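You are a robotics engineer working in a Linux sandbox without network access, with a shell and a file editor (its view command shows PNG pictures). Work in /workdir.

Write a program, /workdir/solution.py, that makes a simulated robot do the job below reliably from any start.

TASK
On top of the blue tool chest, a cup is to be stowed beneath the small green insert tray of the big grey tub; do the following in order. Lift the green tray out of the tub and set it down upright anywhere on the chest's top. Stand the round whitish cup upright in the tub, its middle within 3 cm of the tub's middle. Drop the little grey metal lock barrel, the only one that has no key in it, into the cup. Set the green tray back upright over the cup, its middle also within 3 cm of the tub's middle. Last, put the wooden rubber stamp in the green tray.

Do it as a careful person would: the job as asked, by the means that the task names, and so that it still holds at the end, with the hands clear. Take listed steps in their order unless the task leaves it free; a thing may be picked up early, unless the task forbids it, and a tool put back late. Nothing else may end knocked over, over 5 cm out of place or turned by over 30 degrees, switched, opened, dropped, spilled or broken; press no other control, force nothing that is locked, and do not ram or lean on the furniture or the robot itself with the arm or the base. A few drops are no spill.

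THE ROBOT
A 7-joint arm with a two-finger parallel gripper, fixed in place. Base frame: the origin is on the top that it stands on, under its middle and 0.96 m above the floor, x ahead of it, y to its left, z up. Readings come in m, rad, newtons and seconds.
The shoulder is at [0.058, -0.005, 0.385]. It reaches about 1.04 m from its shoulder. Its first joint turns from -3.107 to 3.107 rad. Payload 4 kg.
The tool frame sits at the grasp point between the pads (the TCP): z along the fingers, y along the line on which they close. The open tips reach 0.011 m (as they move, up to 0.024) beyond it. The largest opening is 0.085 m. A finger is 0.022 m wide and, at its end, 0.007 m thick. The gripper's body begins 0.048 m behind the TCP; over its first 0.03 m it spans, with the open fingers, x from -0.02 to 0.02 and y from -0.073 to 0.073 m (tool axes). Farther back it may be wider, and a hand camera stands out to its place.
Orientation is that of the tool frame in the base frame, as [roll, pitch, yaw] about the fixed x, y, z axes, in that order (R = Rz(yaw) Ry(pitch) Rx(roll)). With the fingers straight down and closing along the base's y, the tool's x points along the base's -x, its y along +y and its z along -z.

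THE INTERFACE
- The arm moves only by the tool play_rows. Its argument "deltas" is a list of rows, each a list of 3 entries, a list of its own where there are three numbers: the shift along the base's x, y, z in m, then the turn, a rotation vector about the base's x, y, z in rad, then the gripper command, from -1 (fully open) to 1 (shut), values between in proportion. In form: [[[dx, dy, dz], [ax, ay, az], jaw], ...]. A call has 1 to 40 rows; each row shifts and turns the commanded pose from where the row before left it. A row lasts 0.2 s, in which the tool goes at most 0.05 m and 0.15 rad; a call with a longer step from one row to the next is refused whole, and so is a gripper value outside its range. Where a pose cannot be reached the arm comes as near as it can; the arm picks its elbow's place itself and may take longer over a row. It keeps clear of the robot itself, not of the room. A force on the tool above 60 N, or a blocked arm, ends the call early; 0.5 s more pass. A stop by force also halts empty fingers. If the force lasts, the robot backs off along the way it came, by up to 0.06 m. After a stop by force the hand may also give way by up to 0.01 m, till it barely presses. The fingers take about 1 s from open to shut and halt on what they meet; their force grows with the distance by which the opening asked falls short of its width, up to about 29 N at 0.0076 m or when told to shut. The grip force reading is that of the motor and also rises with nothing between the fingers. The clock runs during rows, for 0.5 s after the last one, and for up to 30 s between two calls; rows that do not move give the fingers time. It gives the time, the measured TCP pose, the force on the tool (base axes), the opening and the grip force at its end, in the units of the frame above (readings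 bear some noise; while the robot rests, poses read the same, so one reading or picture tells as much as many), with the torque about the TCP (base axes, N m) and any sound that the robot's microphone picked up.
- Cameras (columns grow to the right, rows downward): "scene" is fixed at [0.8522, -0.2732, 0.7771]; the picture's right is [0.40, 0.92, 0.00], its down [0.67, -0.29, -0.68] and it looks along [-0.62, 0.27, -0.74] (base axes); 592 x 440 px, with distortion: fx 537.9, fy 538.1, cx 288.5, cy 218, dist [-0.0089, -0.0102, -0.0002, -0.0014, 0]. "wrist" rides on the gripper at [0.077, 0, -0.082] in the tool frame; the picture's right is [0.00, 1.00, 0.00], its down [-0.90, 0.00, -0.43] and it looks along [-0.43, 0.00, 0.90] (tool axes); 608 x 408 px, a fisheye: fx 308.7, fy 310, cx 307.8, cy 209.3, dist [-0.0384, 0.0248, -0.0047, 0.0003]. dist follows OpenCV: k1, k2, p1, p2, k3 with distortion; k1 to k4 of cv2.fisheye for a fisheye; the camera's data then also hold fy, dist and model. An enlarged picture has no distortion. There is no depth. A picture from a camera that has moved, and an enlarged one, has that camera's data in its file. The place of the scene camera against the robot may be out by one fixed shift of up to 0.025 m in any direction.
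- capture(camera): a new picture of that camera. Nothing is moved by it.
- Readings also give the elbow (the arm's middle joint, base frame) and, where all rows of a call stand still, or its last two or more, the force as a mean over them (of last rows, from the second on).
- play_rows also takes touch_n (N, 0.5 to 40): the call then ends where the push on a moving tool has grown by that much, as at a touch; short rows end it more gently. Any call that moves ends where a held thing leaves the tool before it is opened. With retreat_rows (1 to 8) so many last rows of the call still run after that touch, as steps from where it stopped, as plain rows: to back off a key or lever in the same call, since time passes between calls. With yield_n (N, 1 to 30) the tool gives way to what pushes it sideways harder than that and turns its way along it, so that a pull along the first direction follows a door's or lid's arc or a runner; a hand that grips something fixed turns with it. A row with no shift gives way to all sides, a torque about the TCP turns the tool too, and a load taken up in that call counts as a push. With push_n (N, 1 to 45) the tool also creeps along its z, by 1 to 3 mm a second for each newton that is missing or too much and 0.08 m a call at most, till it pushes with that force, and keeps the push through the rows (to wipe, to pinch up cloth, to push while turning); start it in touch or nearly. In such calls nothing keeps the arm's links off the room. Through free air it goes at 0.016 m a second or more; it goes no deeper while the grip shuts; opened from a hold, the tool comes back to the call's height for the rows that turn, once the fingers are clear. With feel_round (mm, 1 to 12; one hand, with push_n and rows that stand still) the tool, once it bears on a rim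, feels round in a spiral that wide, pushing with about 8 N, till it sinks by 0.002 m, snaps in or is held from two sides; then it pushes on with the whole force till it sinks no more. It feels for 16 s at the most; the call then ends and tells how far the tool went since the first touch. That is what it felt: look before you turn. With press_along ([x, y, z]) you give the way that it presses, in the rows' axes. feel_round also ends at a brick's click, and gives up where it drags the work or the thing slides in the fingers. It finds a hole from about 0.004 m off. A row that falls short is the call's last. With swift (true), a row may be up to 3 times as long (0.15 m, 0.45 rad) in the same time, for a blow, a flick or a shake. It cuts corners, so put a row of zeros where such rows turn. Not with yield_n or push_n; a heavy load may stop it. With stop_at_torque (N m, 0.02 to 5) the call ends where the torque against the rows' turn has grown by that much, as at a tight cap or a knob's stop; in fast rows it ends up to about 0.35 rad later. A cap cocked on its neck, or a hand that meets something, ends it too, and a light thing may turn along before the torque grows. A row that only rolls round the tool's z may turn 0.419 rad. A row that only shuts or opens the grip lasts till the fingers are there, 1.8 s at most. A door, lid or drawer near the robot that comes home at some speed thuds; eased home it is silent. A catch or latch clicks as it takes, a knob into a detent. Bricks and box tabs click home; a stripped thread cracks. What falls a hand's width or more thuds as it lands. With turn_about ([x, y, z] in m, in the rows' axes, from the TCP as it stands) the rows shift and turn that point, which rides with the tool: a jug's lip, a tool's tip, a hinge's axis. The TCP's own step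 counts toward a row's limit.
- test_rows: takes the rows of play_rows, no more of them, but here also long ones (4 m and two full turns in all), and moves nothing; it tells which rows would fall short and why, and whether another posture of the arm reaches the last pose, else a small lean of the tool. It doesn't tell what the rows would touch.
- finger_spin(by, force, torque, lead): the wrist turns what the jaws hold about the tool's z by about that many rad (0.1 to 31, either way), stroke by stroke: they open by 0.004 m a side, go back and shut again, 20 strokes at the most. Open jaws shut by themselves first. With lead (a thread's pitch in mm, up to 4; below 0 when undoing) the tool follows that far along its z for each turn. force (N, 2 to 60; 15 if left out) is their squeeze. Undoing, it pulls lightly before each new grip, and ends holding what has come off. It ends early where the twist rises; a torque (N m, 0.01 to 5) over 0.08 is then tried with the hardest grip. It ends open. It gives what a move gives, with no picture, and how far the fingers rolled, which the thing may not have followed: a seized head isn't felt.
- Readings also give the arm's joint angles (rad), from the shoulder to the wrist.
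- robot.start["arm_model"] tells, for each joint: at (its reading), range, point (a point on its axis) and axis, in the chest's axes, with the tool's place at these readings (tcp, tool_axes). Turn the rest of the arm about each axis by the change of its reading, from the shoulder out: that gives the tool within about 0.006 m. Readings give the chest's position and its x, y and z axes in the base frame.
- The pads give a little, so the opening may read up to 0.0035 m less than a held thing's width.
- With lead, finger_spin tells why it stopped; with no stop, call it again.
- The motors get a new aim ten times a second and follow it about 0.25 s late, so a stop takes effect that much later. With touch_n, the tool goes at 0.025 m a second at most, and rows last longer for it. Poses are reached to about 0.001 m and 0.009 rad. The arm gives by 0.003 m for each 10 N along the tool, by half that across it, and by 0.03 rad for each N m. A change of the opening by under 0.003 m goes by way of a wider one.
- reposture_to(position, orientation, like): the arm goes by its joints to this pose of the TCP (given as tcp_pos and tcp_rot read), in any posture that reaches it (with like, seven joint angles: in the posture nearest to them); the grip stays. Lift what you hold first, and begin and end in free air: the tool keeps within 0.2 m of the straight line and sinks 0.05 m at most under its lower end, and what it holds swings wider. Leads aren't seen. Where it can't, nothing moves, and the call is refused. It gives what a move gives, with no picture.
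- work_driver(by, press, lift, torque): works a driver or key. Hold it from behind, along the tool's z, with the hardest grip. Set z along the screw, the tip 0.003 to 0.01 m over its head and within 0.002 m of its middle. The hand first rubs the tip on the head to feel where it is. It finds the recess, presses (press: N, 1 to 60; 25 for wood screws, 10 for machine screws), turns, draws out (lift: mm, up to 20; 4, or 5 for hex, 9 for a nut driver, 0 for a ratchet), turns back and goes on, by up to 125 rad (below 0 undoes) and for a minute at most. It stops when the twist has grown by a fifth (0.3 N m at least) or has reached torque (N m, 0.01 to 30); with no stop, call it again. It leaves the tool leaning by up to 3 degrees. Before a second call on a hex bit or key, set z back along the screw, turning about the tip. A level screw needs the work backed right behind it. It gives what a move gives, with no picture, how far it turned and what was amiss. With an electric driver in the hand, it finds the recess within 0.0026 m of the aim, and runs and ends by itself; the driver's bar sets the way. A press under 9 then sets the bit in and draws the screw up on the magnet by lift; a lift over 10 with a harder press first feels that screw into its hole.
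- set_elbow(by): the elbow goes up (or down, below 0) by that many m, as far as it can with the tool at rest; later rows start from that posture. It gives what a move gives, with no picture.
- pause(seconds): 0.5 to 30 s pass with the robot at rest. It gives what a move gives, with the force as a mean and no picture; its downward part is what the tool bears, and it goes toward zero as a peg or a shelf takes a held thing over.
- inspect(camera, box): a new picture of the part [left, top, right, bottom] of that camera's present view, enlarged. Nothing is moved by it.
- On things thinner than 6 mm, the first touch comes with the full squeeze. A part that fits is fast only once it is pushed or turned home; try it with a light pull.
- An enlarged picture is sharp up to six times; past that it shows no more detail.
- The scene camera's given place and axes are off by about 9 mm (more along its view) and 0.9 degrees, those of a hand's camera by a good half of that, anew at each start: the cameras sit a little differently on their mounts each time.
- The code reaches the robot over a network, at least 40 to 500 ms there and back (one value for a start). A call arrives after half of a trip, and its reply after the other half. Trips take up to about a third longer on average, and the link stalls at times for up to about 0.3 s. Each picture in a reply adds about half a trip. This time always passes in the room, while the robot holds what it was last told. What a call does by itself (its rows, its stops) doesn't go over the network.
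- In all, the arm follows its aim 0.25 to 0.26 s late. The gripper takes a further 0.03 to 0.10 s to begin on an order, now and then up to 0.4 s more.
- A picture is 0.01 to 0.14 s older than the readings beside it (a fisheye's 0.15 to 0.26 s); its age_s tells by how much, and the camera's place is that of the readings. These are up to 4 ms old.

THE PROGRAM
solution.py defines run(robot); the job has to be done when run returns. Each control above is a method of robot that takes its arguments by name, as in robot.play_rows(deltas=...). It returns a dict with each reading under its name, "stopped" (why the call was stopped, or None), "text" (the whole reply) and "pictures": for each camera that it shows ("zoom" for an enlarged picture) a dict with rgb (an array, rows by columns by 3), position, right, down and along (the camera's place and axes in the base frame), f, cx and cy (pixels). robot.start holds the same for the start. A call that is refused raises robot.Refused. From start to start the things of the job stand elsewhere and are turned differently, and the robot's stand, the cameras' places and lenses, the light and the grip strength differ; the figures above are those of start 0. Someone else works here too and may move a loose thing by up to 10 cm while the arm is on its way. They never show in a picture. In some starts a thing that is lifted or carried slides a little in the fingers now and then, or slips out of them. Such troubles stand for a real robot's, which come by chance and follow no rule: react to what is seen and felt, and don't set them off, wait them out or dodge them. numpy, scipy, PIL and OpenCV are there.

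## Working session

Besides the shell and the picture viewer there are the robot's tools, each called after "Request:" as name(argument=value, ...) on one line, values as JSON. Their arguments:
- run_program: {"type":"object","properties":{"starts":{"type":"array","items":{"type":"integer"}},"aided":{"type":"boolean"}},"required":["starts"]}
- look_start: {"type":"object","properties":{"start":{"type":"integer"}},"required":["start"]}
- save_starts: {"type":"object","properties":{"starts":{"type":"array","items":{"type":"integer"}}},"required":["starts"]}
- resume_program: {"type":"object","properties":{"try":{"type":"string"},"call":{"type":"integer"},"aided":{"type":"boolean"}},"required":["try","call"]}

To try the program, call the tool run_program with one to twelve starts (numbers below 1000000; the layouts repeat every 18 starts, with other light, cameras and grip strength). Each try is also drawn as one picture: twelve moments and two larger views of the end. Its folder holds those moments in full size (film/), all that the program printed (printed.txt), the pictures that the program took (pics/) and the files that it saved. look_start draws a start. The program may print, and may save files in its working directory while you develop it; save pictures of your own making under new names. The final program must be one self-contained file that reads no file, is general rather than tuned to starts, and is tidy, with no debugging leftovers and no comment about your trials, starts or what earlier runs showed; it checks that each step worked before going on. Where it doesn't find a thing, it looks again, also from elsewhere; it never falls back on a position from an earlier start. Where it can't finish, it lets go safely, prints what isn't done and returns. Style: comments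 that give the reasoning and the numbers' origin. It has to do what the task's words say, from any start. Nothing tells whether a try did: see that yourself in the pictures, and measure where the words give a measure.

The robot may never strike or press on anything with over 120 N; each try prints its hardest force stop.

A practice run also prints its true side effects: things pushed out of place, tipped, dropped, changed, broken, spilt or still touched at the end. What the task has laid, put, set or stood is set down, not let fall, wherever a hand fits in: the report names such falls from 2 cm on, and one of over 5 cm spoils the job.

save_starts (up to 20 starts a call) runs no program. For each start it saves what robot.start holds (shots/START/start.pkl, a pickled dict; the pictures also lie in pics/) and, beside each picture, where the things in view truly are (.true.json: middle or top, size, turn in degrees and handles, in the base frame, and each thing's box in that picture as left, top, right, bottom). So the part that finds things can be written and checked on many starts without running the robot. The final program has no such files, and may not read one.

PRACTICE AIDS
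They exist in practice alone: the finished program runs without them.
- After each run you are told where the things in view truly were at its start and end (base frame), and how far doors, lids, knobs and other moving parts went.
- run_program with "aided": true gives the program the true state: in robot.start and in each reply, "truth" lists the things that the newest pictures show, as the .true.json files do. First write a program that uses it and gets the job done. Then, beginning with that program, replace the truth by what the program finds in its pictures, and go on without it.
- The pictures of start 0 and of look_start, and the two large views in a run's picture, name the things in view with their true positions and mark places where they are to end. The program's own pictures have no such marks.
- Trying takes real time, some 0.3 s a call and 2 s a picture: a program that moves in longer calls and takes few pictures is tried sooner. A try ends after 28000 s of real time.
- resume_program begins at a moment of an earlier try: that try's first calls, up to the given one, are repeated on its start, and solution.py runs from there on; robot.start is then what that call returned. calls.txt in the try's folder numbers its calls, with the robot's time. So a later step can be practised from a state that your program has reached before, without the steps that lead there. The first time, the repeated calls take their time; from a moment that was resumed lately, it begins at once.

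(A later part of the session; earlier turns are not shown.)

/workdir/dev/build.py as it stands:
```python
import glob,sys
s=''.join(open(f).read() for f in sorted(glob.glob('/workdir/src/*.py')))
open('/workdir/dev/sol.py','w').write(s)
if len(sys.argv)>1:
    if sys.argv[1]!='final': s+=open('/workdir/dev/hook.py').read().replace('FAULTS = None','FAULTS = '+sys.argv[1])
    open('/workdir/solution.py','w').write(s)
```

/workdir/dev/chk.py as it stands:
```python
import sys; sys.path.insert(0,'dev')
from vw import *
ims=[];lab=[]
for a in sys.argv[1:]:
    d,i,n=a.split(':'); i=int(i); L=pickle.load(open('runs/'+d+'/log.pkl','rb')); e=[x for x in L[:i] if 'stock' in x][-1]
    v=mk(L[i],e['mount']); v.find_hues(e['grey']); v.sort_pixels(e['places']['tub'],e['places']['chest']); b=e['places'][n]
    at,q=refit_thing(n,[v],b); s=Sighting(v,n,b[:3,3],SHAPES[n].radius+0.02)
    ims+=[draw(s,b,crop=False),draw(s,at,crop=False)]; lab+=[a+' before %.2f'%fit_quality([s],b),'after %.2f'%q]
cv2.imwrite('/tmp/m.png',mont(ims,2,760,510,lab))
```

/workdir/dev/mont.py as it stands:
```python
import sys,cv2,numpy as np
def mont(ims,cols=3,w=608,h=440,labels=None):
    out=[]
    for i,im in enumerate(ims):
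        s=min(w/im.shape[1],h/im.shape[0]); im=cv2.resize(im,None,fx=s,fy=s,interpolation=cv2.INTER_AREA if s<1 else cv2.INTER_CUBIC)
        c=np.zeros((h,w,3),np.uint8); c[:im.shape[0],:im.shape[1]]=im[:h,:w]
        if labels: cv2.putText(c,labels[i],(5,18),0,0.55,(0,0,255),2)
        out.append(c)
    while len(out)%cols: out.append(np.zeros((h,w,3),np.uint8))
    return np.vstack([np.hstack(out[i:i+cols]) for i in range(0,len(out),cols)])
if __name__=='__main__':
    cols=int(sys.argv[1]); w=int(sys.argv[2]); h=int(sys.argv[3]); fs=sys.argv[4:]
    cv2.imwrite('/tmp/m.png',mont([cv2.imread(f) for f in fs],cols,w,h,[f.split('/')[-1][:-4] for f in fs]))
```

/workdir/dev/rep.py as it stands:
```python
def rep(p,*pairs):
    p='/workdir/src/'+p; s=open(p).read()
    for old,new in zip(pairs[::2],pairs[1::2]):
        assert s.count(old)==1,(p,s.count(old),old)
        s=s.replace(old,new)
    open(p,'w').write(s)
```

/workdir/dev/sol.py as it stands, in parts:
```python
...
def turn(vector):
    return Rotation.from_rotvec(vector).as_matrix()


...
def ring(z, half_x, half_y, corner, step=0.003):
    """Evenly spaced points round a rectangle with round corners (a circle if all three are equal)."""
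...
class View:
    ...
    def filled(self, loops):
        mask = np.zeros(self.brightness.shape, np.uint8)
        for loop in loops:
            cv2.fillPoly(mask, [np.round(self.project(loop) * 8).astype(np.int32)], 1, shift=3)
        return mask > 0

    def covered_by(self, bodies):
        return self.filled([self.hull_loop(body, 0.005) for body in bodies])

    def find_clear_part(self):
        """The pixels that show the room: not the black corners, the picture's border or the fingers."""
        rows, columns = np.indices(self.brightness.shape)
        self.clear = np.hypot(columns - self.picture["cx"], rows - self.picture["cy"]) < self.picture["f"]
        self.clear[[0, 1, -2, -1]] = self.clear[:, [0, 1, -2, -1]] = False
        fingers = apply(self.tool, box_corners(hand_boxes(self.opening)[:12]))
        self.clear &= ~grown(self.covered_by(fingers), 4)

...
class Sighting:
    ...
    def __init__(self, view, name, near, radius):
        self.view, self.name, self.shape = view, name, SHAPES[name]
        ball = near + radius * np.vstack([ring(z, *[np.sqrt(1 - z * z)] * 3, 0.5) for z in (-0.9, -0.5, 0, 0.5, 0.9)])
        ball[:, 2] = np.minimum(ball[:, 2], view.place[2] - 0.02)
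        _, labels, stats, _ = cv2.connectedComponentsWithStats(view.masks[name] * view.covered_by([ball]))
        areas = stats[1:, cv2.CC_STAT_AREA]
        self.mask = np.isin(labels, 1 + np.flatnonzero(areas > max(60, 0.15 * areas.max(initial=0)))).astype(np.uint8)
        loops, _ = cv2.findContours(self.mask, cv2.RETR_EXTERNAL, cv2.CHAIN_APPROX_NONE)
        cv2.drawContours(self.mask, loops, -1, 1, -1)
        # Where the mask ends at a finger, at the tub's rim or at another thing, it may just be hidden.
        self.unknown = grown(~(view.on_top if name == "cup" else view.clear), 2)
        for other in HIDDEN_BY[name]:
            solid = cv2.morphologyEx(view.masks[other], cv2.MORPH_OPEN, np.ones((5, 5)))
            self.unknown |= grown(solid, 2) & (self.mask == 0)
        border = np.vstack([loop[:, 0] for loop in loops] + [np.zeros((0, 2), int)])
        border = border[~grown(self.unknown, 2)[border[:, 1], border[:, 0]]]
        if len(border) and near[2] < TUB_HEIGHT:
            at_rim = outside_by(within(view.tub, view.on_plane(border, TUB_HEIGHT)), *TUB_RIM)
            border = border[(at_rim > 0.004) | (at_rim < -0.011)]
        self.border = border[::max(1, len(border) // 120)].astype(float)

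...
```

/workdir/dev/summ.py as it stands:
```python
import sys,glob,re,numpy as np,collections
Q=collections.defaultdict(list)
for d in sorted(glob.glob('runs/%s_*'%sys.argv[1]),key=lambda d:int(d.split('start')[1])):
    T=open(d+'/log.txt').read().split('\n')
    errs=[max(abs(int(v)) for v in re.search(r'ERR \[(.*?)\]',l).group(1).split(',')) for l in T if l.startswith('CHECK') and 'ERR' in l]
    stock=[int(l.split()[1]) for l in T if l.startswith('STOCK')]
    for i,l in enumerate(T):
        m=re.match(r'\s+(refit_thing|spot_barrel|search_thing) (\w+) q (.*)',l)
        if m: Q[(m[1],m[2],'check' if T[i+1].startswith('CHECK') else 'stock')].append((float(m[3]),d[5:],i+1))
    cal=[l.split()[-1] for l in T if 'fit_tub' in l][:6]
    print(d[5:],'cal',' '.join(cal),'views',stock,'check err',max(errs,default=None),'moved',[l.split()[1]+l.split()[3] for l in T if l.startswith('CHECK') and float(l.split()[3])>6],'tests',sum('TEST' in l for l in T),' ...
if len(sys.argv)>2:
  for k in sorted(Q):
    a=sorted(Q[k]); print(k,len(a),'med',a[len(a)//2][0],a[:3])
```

```bash
cd /workdir && export OMP_NUM_THREADS=1 && cp dev/sol.py dev/sol_before_cone.py && python3 - <<'E'
import sys; sys.path.insert(0,'dev')
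from rep import rep
rep('b_seeing.py',
'''        ball = near + radius * np.vstack([ring(z, *[np.sqrt(1 - z * z)] * 3, 0.5) for z in (-0.9, -0.5, 0, 0.5, 0.9)])
        ball[:, 2] = np.minimum(ball[:, 2], view.place[2] - 0.02)
        _, labels, stats, _ = cv2.connectedComponentsWithStats(view.masks[name] * view.covered_by([ball]))
''',
'''        _, labels, stats, _ = cv2.connectedComponentsWithStats(view.masks[name] * view.around(near, radius))
''',
'''    def find_clear_part(self):
''',
'''    def around(self, place, radius):
        """The pixels whose lines of sight pass within that radius of a place."""
        distance = np.linalg.norm(place - self.place)
        ahead = (place - self.place) / distance
        side = np.cross(ahead, self.axes[:, 0])
        edge = turn(np.arcsin(min(radius / distance, 0.9)) * side / np.linalg.norm(side)) @ ahead
        return self.filled([self.place + [turn(angle * ahead) @ edge for angle in np.arange(32) * np.pi / 16]])

    def find_clear_part(self):
''')
E
python3 dev/build.py && python3 dev/chk.py 031_start0:22:tray; cat dev/hook.py | head -120
```

```text
# ======== development hook (never in the final program)
import pickle as _pk, time as _t, traceback as _tb, builtins as _b
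FAULTS = None
_F = open('log.txt', 'w'); _LOG = []; _N = {'parts tray': 'tray', 'spare pot': 'cup', 'torn-seal barrel': 'barrel', 'rubber stamp': 'stamp', 'key tote': 'tub'}
_TRUE = {}; _LAST = ['']
def dlog(*a): _F.write(' '.join(map(str, a)) + '\n'); _F.flush()
def print(*a):
    dlog('PRINT', *a)
    if not str(a[0]).startswith('Step') and a[0] != _LAST[0]: _b.print(*a); _LAST[0] = a[0]
def _fmt(at): return f"{np.round(at[:3,3],3).tolist()} yaw {np.degrees(yaw_of(at)):.0f} tilt {np.degrees(tilt_of(at)):.0f}"
def _err(n, at):
    t = _TRUE.get(n)
    return '' if not t else f" ERR {np.round((at[:3,3]-t['centre'])*1000).astype(int).tolist()} true tilt {t['tilt']}"
class _Proxy:
    def __init__(s, r): s._r = r; s.start = r.start; s.Refused = r.Refused; s.n = 0
    def _note(s, x):
        for t in x.get('truth', []):
            if t['name'] in _N and 'centre' in t: _TRUE[_N[t['name']]] = t
    def play_rows(s, **k):
        x = s._r.play_rows(**k); s.n += 1; s.last = {a: b for a, b in x.items() if a not in ('truth', 'pictures', 'text')}
        dlog(f"  [{s.n}] t{x['time']} rows {len(k['deltas'])}{' T' if 'touch_n' in k else ''} tcp {x['tcp_pos']} {x['tcp_rot']} w {x['width']} F {x['contact_force']}", x['stopped'] or '', x.get('heard', ''))
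        return x
    def test_rows(s, **k):
        x = s._r.test_rows(**k); s.n += 1
        if 'fall short' in x['text']: dlog('  TEST', x['text'][:300])
        return x
    def capture(s, **k):
        x = s._r.capture(**k); s.n += 1; s._note(x)
        _LOG.append(dict(tag='', pic=x['pictures']['wrist'], truth=x.get('truth', []), last=s.last)); dlog(f'  [{s.n}] picture {len(_LOG)-1}')
        return x
def _wrap(cls, name, after):
    f = getattr(cls, name)
    def g(self, *a, **k):
        t0 = _t.process_time(); r = f(self, *a, **k); after(self, r, _t.process_time() - t0, *a); return r
    setattr(cls, name, g)
def _stock(s, r, dt, views):
    _LOG[-1].update(stock=len(views), places=dict(s.places), found=set(s.found), mount=s.mount, grey=s.grey)
    dlog(f'STOCK {len(views)} views {dt:.1f}s found', sorted(s.found), s.barrel_holder)
    for n, at in s.places.items():
        if n != 'chest': dlog('     ', n, _fmt(at), _err(n, at))
_wrap(Workplace, 'take_stock', _stock)
_wrap(Workplace, 'get_bearings', lambda s, r, dt: dlog('MOUNT', np.round(s.mount, 4), 'chest', _fmt(s.places['chest'])))
_wrap(Workplace, 'check_on', lambda s, r, dt, n: dlog(f'CHECK {n} moved {r*1000:.1f}', _fmt(s.places[n]), _err(n, s.places[n])))
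_wrap(Job, 'plan', lambda s, r, dt, n, g, *a: dlog(f'PLAN {n} {g.__name__} {dt:.1f}s', r and f"grip {_fmt(r[0].tool)} open {r[0].opening} cost {r[0].cost:.2f} goal {_fmt(r[1])} tool {_fmt(r[1] @ r[0].held)}"))
def _trace(name):
    f = globals()[name]
    def g(*a, **k):
        r = f(*a, **k)
        if name != 'spot_barrel' or r[1] > 0.1: dlog(f"    {name} {a[0] if isinstance(a[0], str) else a[1] if name == 'spot_barrel' else ''} q {r[-1]:.2f}")
        return r
    globals()[name] = g
for _n in ('refit_thing', 'search_thing', 'spot_barrel', 'fit_tub'): _trace(_n)
def _inject(p):
    if FAULTS.get('done'):
        ji = Job.__init__
        def init(s, r): ji(s, r); s.set_down |= set(FAULTS['done'])
        Job.__init__ = init; return
    Job.ROUNDS = FAULTS.get('rounds', Job.ROUNDS)
    rng = np.random.default_rng(int(p.start['pictures']['wrist']['rgb'].sum()) + FAULTS.get('seed', 0))
    st = dict(job=None, name=None, left=list(rng.choice(FAULTS['slip'], FAULTS.get('n', 1))) if FAULTS.get('slip') else [], moves=FAULTS.get('move', 0))
    co = Job.close_on
    def close_on(s, name, grip): co(s, name, grip); st.update(job=s, name=name)
    Job.close_on = close_on
    play = p.play_rows
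    def play_rows(**k):
        j = st['job']; rows = k['deltas']
        if j and j.arm.holding and 'touch_n' not in k and len(rows) > 6 and st['name'] in st['left'] and (st['name'] != 'tray' or j.cup_stowed() or rng.random() < 0.5):
            st['left'].remove(st['name']); n = int(rng.integers(max(3, int(FAULTS.get('lo', 0) * len(rows))), len(rows) - 2 - FAULTS.get('hi', 0))); x = play(deltas=rows[:n])
            z = [0, 0, 0]; play(deltas=[[z, z, 1 - 2 * min(0.085, x['width'] + 0.025) / 0.085]] * 5); x = play(deltas=[[z, z, 1]] * 6)
            dlog('INJECT slip', st['name'], x['tcp_pos']); x['stopped'] = 'the held thing left the tool' if x['width'] < 0.001 else None
            return x
        return play(**k)
    p.play_rows = play_rows
    wo = Job.work_on
    def work_on(s, name, goals):
        if st['moves'] and rng.random() < 0.3 and name in s.place.found:
            at = s.place.places[name]; sh = dict(SHAPES)[name]
            for _ in range(200):
                a = rng.uniform(0, 6.28); new = pose(at[:3, 3] + rng.uniform(0.01, 0.1) * np.array([np.cos(a), np.sin(a), 0]), turn(rng.uniform(-.5, .5) * Z) @ at[:3, :3])
                if cKDTree(s.place.points_of(but=[name])[:, :2][s.place.points_of(but=[name])[:, 2] > 0.008]).query(apply(new, sh.skin)[:, :2])[0].min() > 0.004 and lies_over(new[:3, 3], 'chest', s.place.places):
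                    st['moves'] -= 1; s.place.places[name] = new; dlog('INJECT belief', name, _fmt(new)); break
        return wo(s, name, goals)
    Job.work_on = work_on
_run = run
def run(robot):
    p = _Proxy(robot)
    if FAULTS: _inject(p)
    try: _run(p)
    except Exception: print(_tb.format_exc()); raise
    finally: _pk.dump(_LOG, open('log.pkl', 'wb'))
```

View /tmp/m.png

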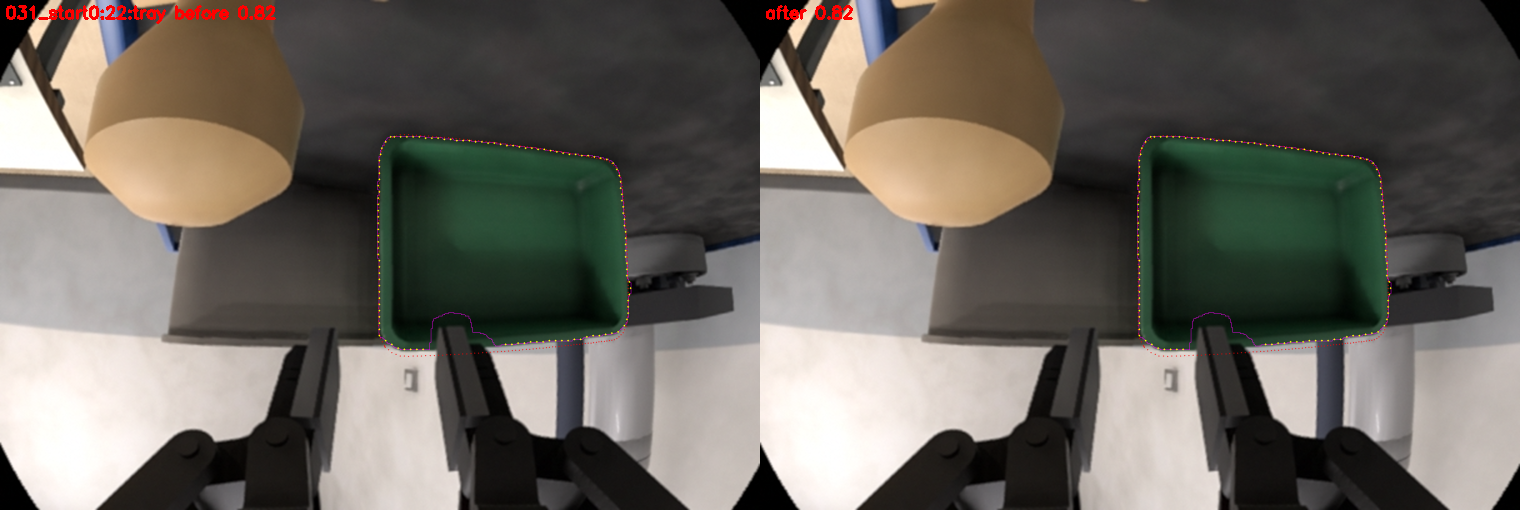

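```bash
cd /workdir && python3 dev/build.py None
```

```text
(no output)
```

Request:
run_program(starts=[44,45,46,47,48,49,50,51,52,53,54,55], aided=false)

```text
start 44: the program ran to its end; ended at 256 s after 84 calls; force stops 0; side effects: none; picture: runs/032_start44/film.png
truly, at the start (base frame, m): parts tray middle [0.395, 0.01, 0.022], turned 180.0 degrees; tool chest top top [0.23, -0.09, 0.0], turned 180.0 degrees; spare pot middle [0.48, -0.16, 0.03], turned 180.0 degrees; key tote top [0.395, 0.01, 0.004], turned -90.0 degrees; torn-seal barrel middle [0.267, -0.271, 0.006], turned 177.0 degrees; rubber stamp middle [0.53, -0.26, 0.039], turned -60.0 degrees; key tote middle [0.395, 0.01, 0.05], turned -90.0 degrees
truly, at the end (base frame, m): parts tray middle [0.396, 0.01, 0.082], turned -180.0 degrees; tool chest top top [0.23, -0.09, 0.0], turned 180.0 degrees; spare pot middle [0.395, 0.008, 0.034], turned 147.0 degrees; rubber stamp middle [0.392, 0.007, 0.107], turned -33.0 degrees; key tote middle [0.395, 0.01, 0.05], turned -90.0 degrees
truly, parts that move: top tool chest drawer slides from 0 (shut) to 375 (open) mm: 0 at the start, 0 to 0 on the way, 0 at the end; second tool chest drawer slides from 0 (shut) to 375 (open) mm: 0 at the start, 0 to 0 on the way, 0 at the end; third tool chest drawer slides from 0 (shut) to 375 (open) mm: 0 at the start, 0 to 0 on the way, 0 at the end; grease pump slides from 0 (shut) to 22 (open) mm: -0 at the start, -0 to -0 on the way, -0 at the end; fourth tool chest drawer slides from 0 (shut) to 375 (open) mm: 0 at the start, 0 to 0 on the way, 0 at the end
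Done: the cup with the barrel is under the tray, and the stamp is in the tray.

start 45: the program ran to its end; ended at 226 s after 83 calls; force stops 0; side effects: none; picture: runs/032_start45/film.png
truly, at the start (base frame, m): parts tray middle [0.395, 0.06, 0.022], turned 180.0 degrees; tool chest top top [0.23, -0.04, 0.0], turned 180.0 degrees; spare pot middle [0.48, -0.11, 0.03], turned 180.0 degrees; key tote top [0.395, 0.06, 0.004], turned -90.0 degrees; torn-seal barrel middle [0.267, -0.221, 0.006], turned 177.0 degrees; rubber stamp middle [0.476, -0.198, 0.039], turned 102.0 degrees; key tote middle [0.395, 0.06, 0.05], turned -90.0 degrees
truly, at the end (base frame, m): parts tray middle [0.399, 0.056, 0.082], turned 180.0 degrees; tool chest top top [0.23, -0.04, 0.0], turned 180.0 degrees; spare pot middle [0.398, 0.059, 0.034], turned -154.0 degrees; rubber stamp middle [0.398, 0.057, 0.107], turned 150.0 degrees; key tote middle [0.395, 0.06, 0.05], turned -90.0 degrees; top tool chest drawer middle [0.23, 0.059, -0.088], slid to 0.0 (shut 0.0, open 0.375)
truly, parts that move: top tool chest drawer slides from 0 (shut) to 375 (open) mm: 0 at the start, 0 to 0 on the way, 0 at the end; second tool chest drawer slides from 0 (shut) to 375 (open) mm: 0 at the start, 0 to 0 on the way, 0 at the end; third tool chest drawer slides from 0 (shut) to 375 (open) mm: 0 at the start, 0 to 0 on the way, 0 at the end; grease pump slides from 0 (shut) to 22 (open) mm: -0 at the start, -0 to -0 on the way, -0 at the end
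Done: the cup with the barrel is under the tray, and the stamp is in the tray.

start 46: the program ran to its end; ended at 282 s after 98 calls; force stops 0; side effects: none; picture: runs/032_start46/film.png
truly, at the start (base frame, m): parts tray middle [0.395, 0.01, 0.022], turned 180.0 degrees; tool chest top top [0.23, -0.09, 0.0], turned 180.0 degrees; spare pot middle [0.492, -0.159, 0.03], turned 97.0 degrees; key tote top [0.395, 0.01, 0.004], turned -90.0 degrees; torn-seal barrel middle [0.267, -0.271, 0.006], turned 177.0 degrees; rubber stamp middle [0.5, -0.26, 0.039], turned 180.0 degrees; key tote middle [0.395, 0.01, 0.05], turned -90.0 degrees
truly, at the end (base frame, m): parts tray middle [0.393, 0.013, 0.082], turned -180.0 degrees; tool chest top top [0.23, -0.09, 0.0], turned 180.0 degrees; spare pot middle [0.395, 0.012, 0.034], turned 178.0 degrees; rubber stamp middle [0.392, 0.012, 0.107], turned -149.0 degrees; key tote middle [0.395, 0.01, 0.05], turned -90.0 degrees; top tool chest drawer middle [0.23, 0.009, -0.088], slid to 0.0 (shut 0.0, open 0.375)
truly, parts that move: top tool chest drawer slides from 0 (shut) to 375 (open) mm: 0 at the start, 0 to 0 on the way, 0 at the end; second tool chest drawer slides from 0 (shut) to 375 (open) mm: 0 at the start, 0 to 0 on the way, 0 at the end; third tool chest drawer slides from 0 (shut) to 375 (open) mm: 0 at the start, 0 to 0 on the way, 0 at the end; grease pump slides from 0 (shut) to 22 (open) mm: -0 at the start, -0 to -0 on the way, -0 at the end; fourth tool chest drawer slides from 0 (shut) to 375 (open) mm: 0 at the start, 0 to 0 on the way, 0 at the end
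That did not work: it is no longer where it was seen.
Done: the cup with the barrel is under the tray, and the stamp is in the tray.

start 47: the program ran to its end; ended at 234 s after 83 calls; force stops 0; side effects: none; picture: runs/032_start47/film.png
truly, at the start (base frame, m): parts tray middle [0.395, 0.11, 0.022], turned 180.0 degrees; tool chest top top [0.23, 0.01, 0.0], turned 180.0 degrees; spare pot middle [0.507, -0.058, 0.03], turned 32.0 degrees; key tote top [0.395, 0.11, 0.004], turned -90.0 degrees; torn-seal barrel middle [0.267, -0.171, 0.006], turned 177.0 degrees; rubber stamp middle [0.481, -0.17, 0.039], turned 57.0 degrees; key tote middle [0.395, 0.11, 0.05], turned -90.0 degrees
truly, at the end (base frame, m): parts tray middle [0.394, 0.112, 0.082], turned -180.0 degrees; tool chest top top [0.23, 0.01, 0.0], turned 180.0 degrees; spare pot middle [0.395, 0.108, 0.034], turned 104.0 degrees; rubber stamp middle [0.394, 0.11, 0.107], turned 91.0 degrees; key tote middle [0.395, 0.11, 0.05], turned -90.0 degrees; top tool chest drawer middle [0.23, 0.109, -0.088], slid to 0.0 (shut 0.0, open 0.375)
truly, parts that move: top tool chest drawer slides from 0 (shut) to 375 (open) mm: 0 at the start, 0 to 0 on the way, 0 at the end; second tool chest drawer slides from 0 (shut) to 375 (open) mm: 0 at the start, 0 to 0 on the way, 0 at the end; third tool chest drawer slides from 0 (shut) to 375 (open) mm: 0 at the start, 0 to 0 on the way, 0 at the end; grease pump slides from 0 (shut) to 22 (open) mm: -0 at the start, -0 to -0 on the way, -0 at the end
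Done: the cup with the barrel is under the tray, and the stamp is in the tray.

start 48: the program ran to its end; ended at 239 s after 83 calls; force stops 0; side effects: none; picture: runs/032_start48/film.png
truly, at the start (base frame, m): parts tray middle [0.395, 0.06, 0.022], turned 180.0 degrees; tool chest top top [0.23, -0.04, 0.0], turned 180.0 degrees; spare pot middle [0.52, -0.124, 0.03], turned 95.0 degrees; key tote top [0.395, 0.06, 0.004], turned -90.0 degrees; torn-seal barrel middle [0.267, -0.221, 0.006], turned 177.0 degrees; rubber stamp middle [0.428, -0.229, 0.039], turned -4.0 degrees; key tote middle [0.395, 0.06, 0.05], turned -90.0 degrees
truly, at the end (base frame, m): parts tray middle [0.393, 0.06, 0.082], turned -180.0 degrees; tool chest top top [0.23, -0.04, 0.0], turned 180.0 degrees; spare pot middle [0.395, 0.06, 0.034], turned 137.0 degrees; rubber stamp middle [0.394, 0.061, 0.107], turned 31.0 degrees; key tote middle [0.395, 0.06, 0.05], turned -90.0 degrees; top tool chest drawer middle [0.23, 0.059, -0.088], slid to 0.0 (shut 0.0, open 0.375)
truly, parts that move: top tool chest drawer slides from 0 (shut) to 375 (open) mm: 0 at the start, 0 to 0 on the way, 0 at the end; second tool chest drawer slides from 0 (shut) to 375 (open) mm: 0 at the start, 0 to 0 on the way, 0 at the end; third tool chest drawer slides from 0 (shut) to 375 (open) mm: 0 at the start, 0 to 0 on the way, 0 at the end; grease pump slides from 0 (shut) to 22 (open) mm: -0 at the start, -0 to -0 on the way, -0 at the end
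Done: the cup with the barrel is under the tray, and the stamp is in the tray.

start 49: the program ran to its end; ended at 230 s after 83 calls; force stops 0; side effects: none; picture: runs/032_start49/film.png
truly, at the start (base frame, m): parts tray middle [0.395, 0.06, 0.022], turned 180.0 degrees; tool chest top top [0.23, -0.04, 0.0], turned 180.0 degrees; spare pot middle [0.5, -0.108, 0.03], turned 117.0 degrees; key tote top [0.395, 0.06, 0.004], turned -90.0 degrees; torn-seal barrel middle [0.267, -0.221, 0.006], turned 177.0 degrees; rubber stamp middle [0.42, -0.239, 0.039], turned 0.0 degrees; key tote middle [0.395, 0.06, 0.05], turned -90.0 degrees
truly, at the end (base frame, m): parts tray middle [0.397, 0.059, 0.082], turned -180.0 degrees; tool chest top top [0.23, -0.04, 0.0], turned 180.0 degrees; spare pot middle [0.396, 0.059, 0.034], turned 159.0 degrees; rubber stamp middle [0.398, 0.054, 0.107], turned 23.0 degrees; key tote middle [0.395, 0.06, 0.05], turned -90.0 degrees; top tool chest drawer middle [0.23, 0.059, -0.088], slid to 0.0 (shut 0.0, open 0.375)
truly, parts that move: top tool chest drawer slides from 0 (shut) to 375 (open) mm: 0 at the start, 0 to 0 on the way, 0 at the end; second tool chest drawer slides from 0 (shut) to 375 (open) mm: 0 at the start, 0 to 0 on the way, 0 at the end; third tool chest drawer slides from 0 (shut) to 375 (open) mm: 0 at the start, 0 to 0 on the way, 0 at the end; grease pump slides from 0 (shut) to 22 (open) mm: -0 at the start, -0 to -0 on the way, -0 at the end
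Done: the cup with the barrel is under the tray, and the stamp is in the tray.

start 50: the program ran to its end; ended at 240 s after 83 calls; force stops 0; side effects: none; picture: runs/032_start50/film.png
truly, at the start (base frame, m): parts tray middle [0.395, 0.01, 0.022], turned 180.0 degrees; tool chest top top [0.23, -0.09, 0.0], turned 180.0 degrees; spare pot middle [0.48, -0.16, 0.03], turned 180.0 degrees; key tote top [0.395, 0.01, 0.004], turned -90.0 degrees; torn-seal barrel middle [0.267, -0.271, 0.006], turned 177.0 degrees; rubber stamp middle [0.521, -0.254, 0.039], turned -10.0 degrees
truly, at the end (base frame, m): parts tray middle [0.394, 0.011, 0.082], turned -180.0 degrees; tool chest top top [0.23, -0.09, 0.0], turned 180.0 degrees; spare pot middle [0.394, 0.009, 0.034], turned -176.0 degrees; rubber stamp middle [0.392, 0.008, 0.107], turned 31.0 degrees; key tote middle [0.395, 0.01, 0.05], turned -90.0 degrees; top tool chest drawer middle [0.23, 0.009, -0.088], slid to 0.0 (shut 0.0, open 0.375)
truly, parts that move: top tool chest drawer slides from 0 (shut) to 375 (open) mm: 0 at the start, 0 to 0 on the way, 0 at the end; grease pump slides from 0 (shut) to 22 (open) mm: -0 at the start, -0 to -0 on the way, -0 at the end
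Done: the cup with the barrel is under the tray, and the stamp is in the tray.

start 51: the program ran to its end; ended at 247 s after 83 calls; force stops 0; side effects: none; picture: runs/032_start51/film.png
truly, at the start (base frame, m): parts tray middle [0.395, 0.01, 0.022], turned 180.0 degrees; tool chest top top [0.23, -0.09, 0.0], turned 180.0 degrees; spare pot middle [0.493, -0.173, 0.03], turned 126.0 degrees; key tote top [0.395, 0.01, 0.004], turned -90.0 degrees; torn-seal barrel middle [0.267, -0.271, 0.006], turned 177.0 degrees; rubber stamp middle [0.527, -0.277, 0.039], turned 109.0 degrees; key tote middle [0.395, 0.01, 0.05], turned -90.0 degrees
truly, at the end (base frame, m): parts tray middle [0.389, 0.011, 0.082], turned -179.0 degrees; tool chest top top [0.23, -0.09, 0.0], turned 180.0 degrees; spare pot middle [0.392, 0.01, 0.034], turned 111.0 degrees; rubber stamp middle [0.394, 0.006, 0.107], turned 148.0 degrees; key tote middle [0.395, 0.01, 0.05], turned -90.0 degrees
truly, parts that move: top tool chest drawer slides from 0 (shut) to 375 (open) mm: 0 at the start, 0 to 0 on the way, 0 at the end; grease pump slides from 0 (shut) to 22 (open) mm: -0 at the start, -0 to -0 on the way, -0 at the end
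Done: the cup with the barrel is under the tray, and the stamp is in the tray.

start 52: the program ran to its end; ended at 227 s after 83 calls; force stops 0; side effects: none; picture: runs/032_start52/film.png
truly, at the start (base frame, m): parts tray middle [0.395, 0.06, 0.022], turned 180.0 degrees; tool chest top top [0.23, -0.04, 0.0], turned 180.0 degrees; spare pot middle [0.489, -0.117, 0.03], turned 72.0 degrees; key tote top [0.395, 0.06, 0.004], turned -90.0 degrees; torn-seal barrel middle [0.267, -0.221, 0.006], turned 177.0 degrees; rubber stamp middle [0.523, -0.23, 0.039], turned 89.0 degrees; key tote middle [0.395, 0.06, 0.05], turned -90.0 degrees
truly, at the end (base frame, m): parts tray middle [0.397, 0.062, 0.082], turned -180.0 degrees; tool chest top top [0.23, -0.04, 0.0], turned 180.0 degrees; spare pot middle [0.396, 0.062, 0.034], turned 121.0 degrees; rubber stamp middle [0.395, 0.063, 0.107], turned 121.0 degrees; key tote middle [0.395, 0.06, 0.05], turned -90.0 degrees; top tool chest drawer middle [0.23, 0.059, -0.088], slid to 0.0 (shut 0.0, open 0.375)
truly, parts that move: top tool chest drawer slides from 0 (shut) to 375 (open) mm: 0 at the start, 0 to 0 on the way, 0 at the end; second tool chest drawer slides from 0 (shut) to 375 (open) mm: 0 at the start, 0 to 0 on the way, 0 at the end; third tool chest drawer slides from 0 (shut) to 375 (open) mm: 0 at the start, 0 to 0 on the way, 0 at the end; grease pump slides from 0 (shut) to 22 (open) mm: -0 at the start, -0 to -0 on the way, -0 at the end
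Done: the cup with the barrel is under the tray, and the stamp is in the tray.

start 53: the program ran to its end; ended at 269 s after 101 calls; force stops 0; side effects: none; picture: runs/032_start53/film.png
truly, at the start (base frame, m): parts tray middle [0.395, 0.06, 0.022], turned 180.0 degrees; tool chest top top [0.23, -0.04, 0.0], turned 180.0 degrees; spare pot middle [0.521, -0.116, 0.03], turned -1.0 degrees; key tote top [0.395, 0.06, 0.004], turned -90.0 degrees; torn-seal barrel middle [0.267, -0.221, 0.006], turned 177.0 degrees; rubber stamp middle [0.456, -0.231, 0.039], turned -31.0 degrees
truly, at the end (base frame, m): parts tray middle [0.399, 0.06, 0.082], turned 180.0 degrees; tool chest top top [0.23, -0.04, 0.0], turned 180.0 degrees; spare pot middle [0.397, 0.059, 0.034], turned 52.0 degrees; rubber stamp middle [0.4, 0.054, 0.107], turned -8.0 degrees; key tote middle [0.395, 0.06, 0.05], turned -90.0 degrees; top tool chest drawer middle [0.23, 0.059, -0.088], slid to 0.0 (shut 0.0, open 0.375)
truly, parts that move: top tool chest drawer slides from 0 (shut) to 375 (open) mm: 0 at the start, 0 to 0 on the way, 0 at the end; second tool chest drawer slides from 0 (shut) to 375 (open) mm: 0 at the start, 0 to 0 on the way, 0 at the end; grease pump slides from 0 (shut) to 22 (open) mm: -0 at the start, -0 to -0 on the way, -0 at the end
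That did not work: it slipped from the fingers.
Done: the cup with the barrel is under the tray, and the stamp is in the tray.

start 54: the program ran to its end; ended at 240 s after 87 calls; force stops 0; side effects: none; picture: runs/032_start54/film.png
truly, at the start (base frame, m): parts tray middle [0.395, 0.06, 0.022], turned 180.0 degrees; tool chest top top [0.23, -0.04, 0.0], turned 180.0 degrees; spare pot middle [0.48, -0.11, 0.03], turned 180.0 degrees; key tote top [0.395, 0.06, 0.004], turned -90.0 degrees; torn-seal barrel middle [0.267, -0.221, 0.006], turned 177.0 degrees; rubber stamp middle [0.527, -0.197, 0.039], turned -163.0 degrees; key tote middle [0.395, 0.06, 0.05], turned -90.0 degrees
truly, at the end (base frame, m): parts tray middle [0.395, 0.06, 0.082], turned -180.0 degrees; tool chest top top [0.23, -0.04, 0.0], turned 180.0 degrees; spare pot middle [0.395, 0.058, 0.034], turned -123.0 degrees; rubber stamp middle [0.394, 0.059, 0.107], turned -119.0 degrees; key tote middle [0.395, 0.06, 0.05], turned -90.0 degrees
truly, parts that move: top tool chest drawer slides from 0 (shut) to 375 (open) mm: 0 at the start, 0 to 0 on the way, 0 at the end; grease pump slides from 0 (shut) to 22 (open) mm: -0 at the start, -0 to -0 on the way, -0 at the end
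Done: the cup with the barrel is under the tray, and the stamp is in the tray.

start 55: the program ran to its end; ended at 270 s after 98 calls; force stops 0; side effects: none; picture: runs/032_start55/film.png
truly, at the start (base frame, m): parts tray middle [0.395, 0.06, 0.022], turned 180.0 degrees; tool chest top top [0.23, -0.04, 0.0], turned 180.0 degrees; spare pot middle [0.48, -0.11, 0.03], turned 180.0 degrees; key tote top [0.395, 0.06, 0.004], turned -90.0 degrees; torn-seal barrel middle [0.267, -0.221, 0.006], turned 177.0 degrees; rubber stamp middle [0.465, -0.201, 0.039], turned 73.0 degrees
truly, at the end (base frame, m): parts tray middle [0.395, 0.062, 0.082], turned 0.0 degrees; tool chest top top [0.23, -0.04, 0.0], turned 180.0 degrees; spare pot middle [0.393, 0.059, 0.034], turned -146.0 degrees; rubber stamp middle [0.394, 0.059, 0.107], turned 121.0 degrees; key tote middle [0.395, 0.06, 0.05], turned -90.0 degrees; top tool chest drawer middle [0.23, 0.059, -0.088], slid to 0.0 (shut 0.0, open 0.375)
truly, parts that move: top tool chest drawer slides from 0 (shut) to 375 (open) mm: 0 at the start, 0 to 0 on the way, 0 at the end; grease pump slides from 0 (shut) to 22 (open) mm: -0 at the start, -0 to -0 on the way, -0 at the end
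That did not work: it is no longer where it was seen.
Done: the cup with the barrel is under the tray, and the stamp is in the tray.
```

```bash
cd /workdir && export OMP_NUM_THREADS=1 && python3 dev/summ.py 032 q | cut -c1-220; python3 dev/cups.py 032; grep -n -B6 -A3 "did not work" runs/032_start53/log.txt runs/032_start46/log.txt runs/032_start55/log.txt | cut -c1-230
```

```text
032_start44 cal 0.87 0.87 0.87 0.87 0.43 0.96 views [4, 2, 2, 2, 2, 2] check err None moved [] tests 0 thud 0
032_start45 cal 0.99 0.97 0.98 0.97 1.00 1.00 views [4, 2, 2, 2, 2, 2] check err None moved [] tests 0 thud 0
032_start46 cal 0.87 0.88 0.87 0.66 0.49 0.95 views [4, 2, 2, 4, 2, 2, 2, 2] check err None moved [] tests 0 thud 0
032_start47 cal 0.98 0.97 0.97 0.97 0.98 0.98 views [4, 2, 2, 2, 2, 2] check err None moved [] tests 0 thud 0
032_start48 cal 0.99 0.99 0.98 0.95 0.98 0.97 views [4, 2, 2, 2, 2, 2] check err None moved [] tests 0 thud 0
032_start49 cal 1.00 0.98 0.98 0.97 0.99 1.00 views [4, 2, 2, 2, 2, 2] check err None moved [] tests 0 thud 0
032_start50 cal 0.87 0.87 0.86 0.87 0.48 0.96 views [4, 2, 2, 2, 2, 2] check err None moved [] tests 0 thud 0
032_start51 cal 0.87 0.87 0.87 0.60 0.48 0.94 views [4, 2, 2, 2, 2, 2] check err None moved [] tests 0 thud 0
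032_start52 cal 0.99 0.96 0.97 0.94 0.97 0.98 views [4, 2, 2, 2, 2, 2] check err None moved [] tests 0 thud 0
032_start53 cal 0.99 0.97 0.96 0.94 0.96 0.96 views [4, 2, 2, 2, 2, 2, 4, 2] check err None moved [] tests 0 thud 0
032_start54 cal 1.00 0.99 0.99 0.95 0.98 0.99 views [4, 2, 2, 2, 2, 2] check err None moved [] tests 0 thud 0
032_start55 cal 0.99 0.96 0.96 0.99 0.98 0.98 views [4, 2, 4, 2, 2, 2, 2, 2] check err None moved [] tests 0 thud 0
('refit_thing', 'cup', 'check') 25 med 0.93 [(0.83, '032_start50', 69), (0.87, '032_start51', 65), (0.89, '032_start52', 61)]
('refit_thing', 'cup', 'stock') 54 med 0.96 [(0.01, '032_start46', 70), (0.09, '032_start46', 79), (0.79, '032_start44', 53)]
('refit_thing', 'stamp', 'check') 27 med 0.94 [(0.85, '032_start50', 160), (0.86, '032_start53', 157), (0.87, '032_start46', 204)]
('refit_thing', 'stamp', 'stock') 78 med 0.95 [(0.87, '032_start54', 17), (0.88, '032_start45', 16), (0.88, '032_start51', 174)]
('refit_thing', 'tray', 'check') 49 med 0.99 [(0.81, '032_start51', 127), (0.86, '032_start51', 131), (0.86, '032_start52', 123)]
('refit_thing', 'tray', 'stock') 80 med 0.9 [(0.46, '032_start55', 35), (0.47, '032_start55', 43), (0.81, '032_start53', 48)]
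('search_thing', 'cup', 'stock') 14 med 0.93 [(0.78, '032_start44', 54), (0.82, '032_start46', 81), (0.9, '032_start52', 15)]
('search_thing', 'stamp', 'stock') 12 med 0.95 [(0.87, '032_start54', 18), (0.88, '032_start45', 17), (0.91, '032_start55', 18)]
('search_thing', 'tray', 'stock') 13 med 1.0 [(0.99, '032_start51', 17), (1.0, '032_start44', 18), (1.0, '032_start45', 13)]
('spot_barrel', 'chest', 'check') 24 med 0.57 [(0.53, '032_start51', 100), (0.54, '032_start45', 96), (0.55, '032_start54', 97)]
('spot_barrel', 'chest', 'stock') 40 med 0.66 [(0.6, '032_start48', 50), (0.6, '032_start48', 81), (0.61, '032_start52', 50)]
('spot_barrel', 'cup', 'stock') 12 med 0.51 [(0.47, '032_start54', 113), (0.48, '032_start45', 112), (0.49, '032_start44', 118)]
('spot_barrel', 'tub', 'stock') 2 med 0.34 [(0.23, '032_start55', 65), (0.34, '032_start55', 49)]
runs/032_start53/log.txt-156-  [74] picture 21
runs/032_start53/log.txt-157-    refit_thing stamp q 0.86
runs/032_start53/log.txt-158-CHECK stamp moved 1.3 [0.456, -0.23, 0.039] yaw -30 tilt 0 
runs/032_start53/log.txt-159-  [75] t205.7 rows 15 T tcp [0.4563, -0.2301, 0.0627] [-3.136, -0.002, -0.524] w 0.0529 F [-0.2, 0.0, 0.3]  
runs/032_start53/log.txt-160-  [76] t208.1 rows 7 tcp [0.4564, -0.2302, 0.0629] [-3.136, -0.002, -0.524] w 0.0292 F [0.5, 0.6, 1.1]  
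runs/032_start53/log.txt-161-  [77] t210.7 rows 20 tcp [0.4624, -0.1075, 0.1696] [-3.138, -0.012, -0.33] w 0.0003 F [1.1, 0.8, 0.8] stopped in row 10: the held thing left the tool; the commanded pose is now the measured one 
runs/032_start53/log.txt:162:PRINT That did not work: it slipped from the fingers.
runs/032_start53/log.txt-163-  [78] t212.4 rows 5 tcp [0.4599, -0.1097, 0.2278] [3.141, -0.005, -0.338] w 0.0003 F [0.7, 1.1, 0.6]  
runs/032_start53/log.txt-164-  [79] t217.0 rows 14 tcp [0.3958, -0.1389, 0.2805] [3.141, -0.002, -1.568] w 0.0853 F [-0.6, -0.6, 0.4]  
runs/032_start53/log.txt-165-  [80] picture 22
--
runs/032_start46/log.txt-65-  [27] picture 8
runs/032_start46/log.txt-66-    refit_thing cup q 0.92
runs/032_start46/log.txt-67-CHECK cup moved 2.2 [0.492, -0.158, 0.03] yaw -4 tilt 0 
runs/032_start46/log.txt-68-  [28] t89.7 rows 16 T tcp [0.457, -0.1713, 0.0938] [3.14, 0.002, -1.168] w 0.0298 F [0.8, 0.1, -0.1]  
runs/032_start46/log.txt-69-  [29] picture 9
runs/032_start46/log.txt-70-    refit_thing cup q 0.01
runs/032_start46/log.txt:71:PRINT That did not work: it is no longer where it was seen.
runs/032_start46/log.txt-72-  [30] t92.0 rows 5 tcp [0.4552, -0.1709, 0.1537] [3.14, 0.002, -1.168] w 0.0298 F [-0.4, 1.1, 0.5]  
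runs/032_start46/log.txt-73-  [31] t94.6 rows 9 tcp [0.3967, -0.1889, 0.2796] [-3.14, 0.003, -1.574] w 0.0853 F [0.4, 0.3, -0.1]  
runs/032_start46/log.txt-74-  [32] picture 10
--
runs/032_start55/log.txt-30-  [12] picture 4
runs/032_start55/log.txt-31-    refit_thing tray q 1.00
runs/032_start55/log.txt-32-CHECK tray moved 0.9 [0.395, 0.06, 0.022] yaw 0 tilt 0 
runs/032_start55/log.txt-33-  [13] t39.1 rows 21 T tcp [0.4591, 0.0604, 0.0747] [-3.138, 0.004, 1.571] w 0.0302 F [-0.6, 0.6, -0.5]  
runs/032_start55/log.txt-34-  [14] picture 5
runs/032_start55/log.txt-35-    refit_thing tray q 0.46
runs/032_start55/log.txt:36:PRINT That did not work: it is no longer where it was seen.
runs/032_start55/log.txt-37-  [15] t41.3 rows 6 tcp [0.461, 0.0613, 0.151] [-3.141, 0.003, 1.571] w 0.0302 F [-0.1, 0.2, 0.0]  
runs/032_start55/log.txt-38-  [16] t43.8 rows 9 tcp [0.392, 0.0345, 0.2791] [-3.14, 0.003, 1.571] w 0.0852 F [-0.1, -0.4, -0.3]  
runs/032_start55/log.txt-39-  [17] picture 6
```

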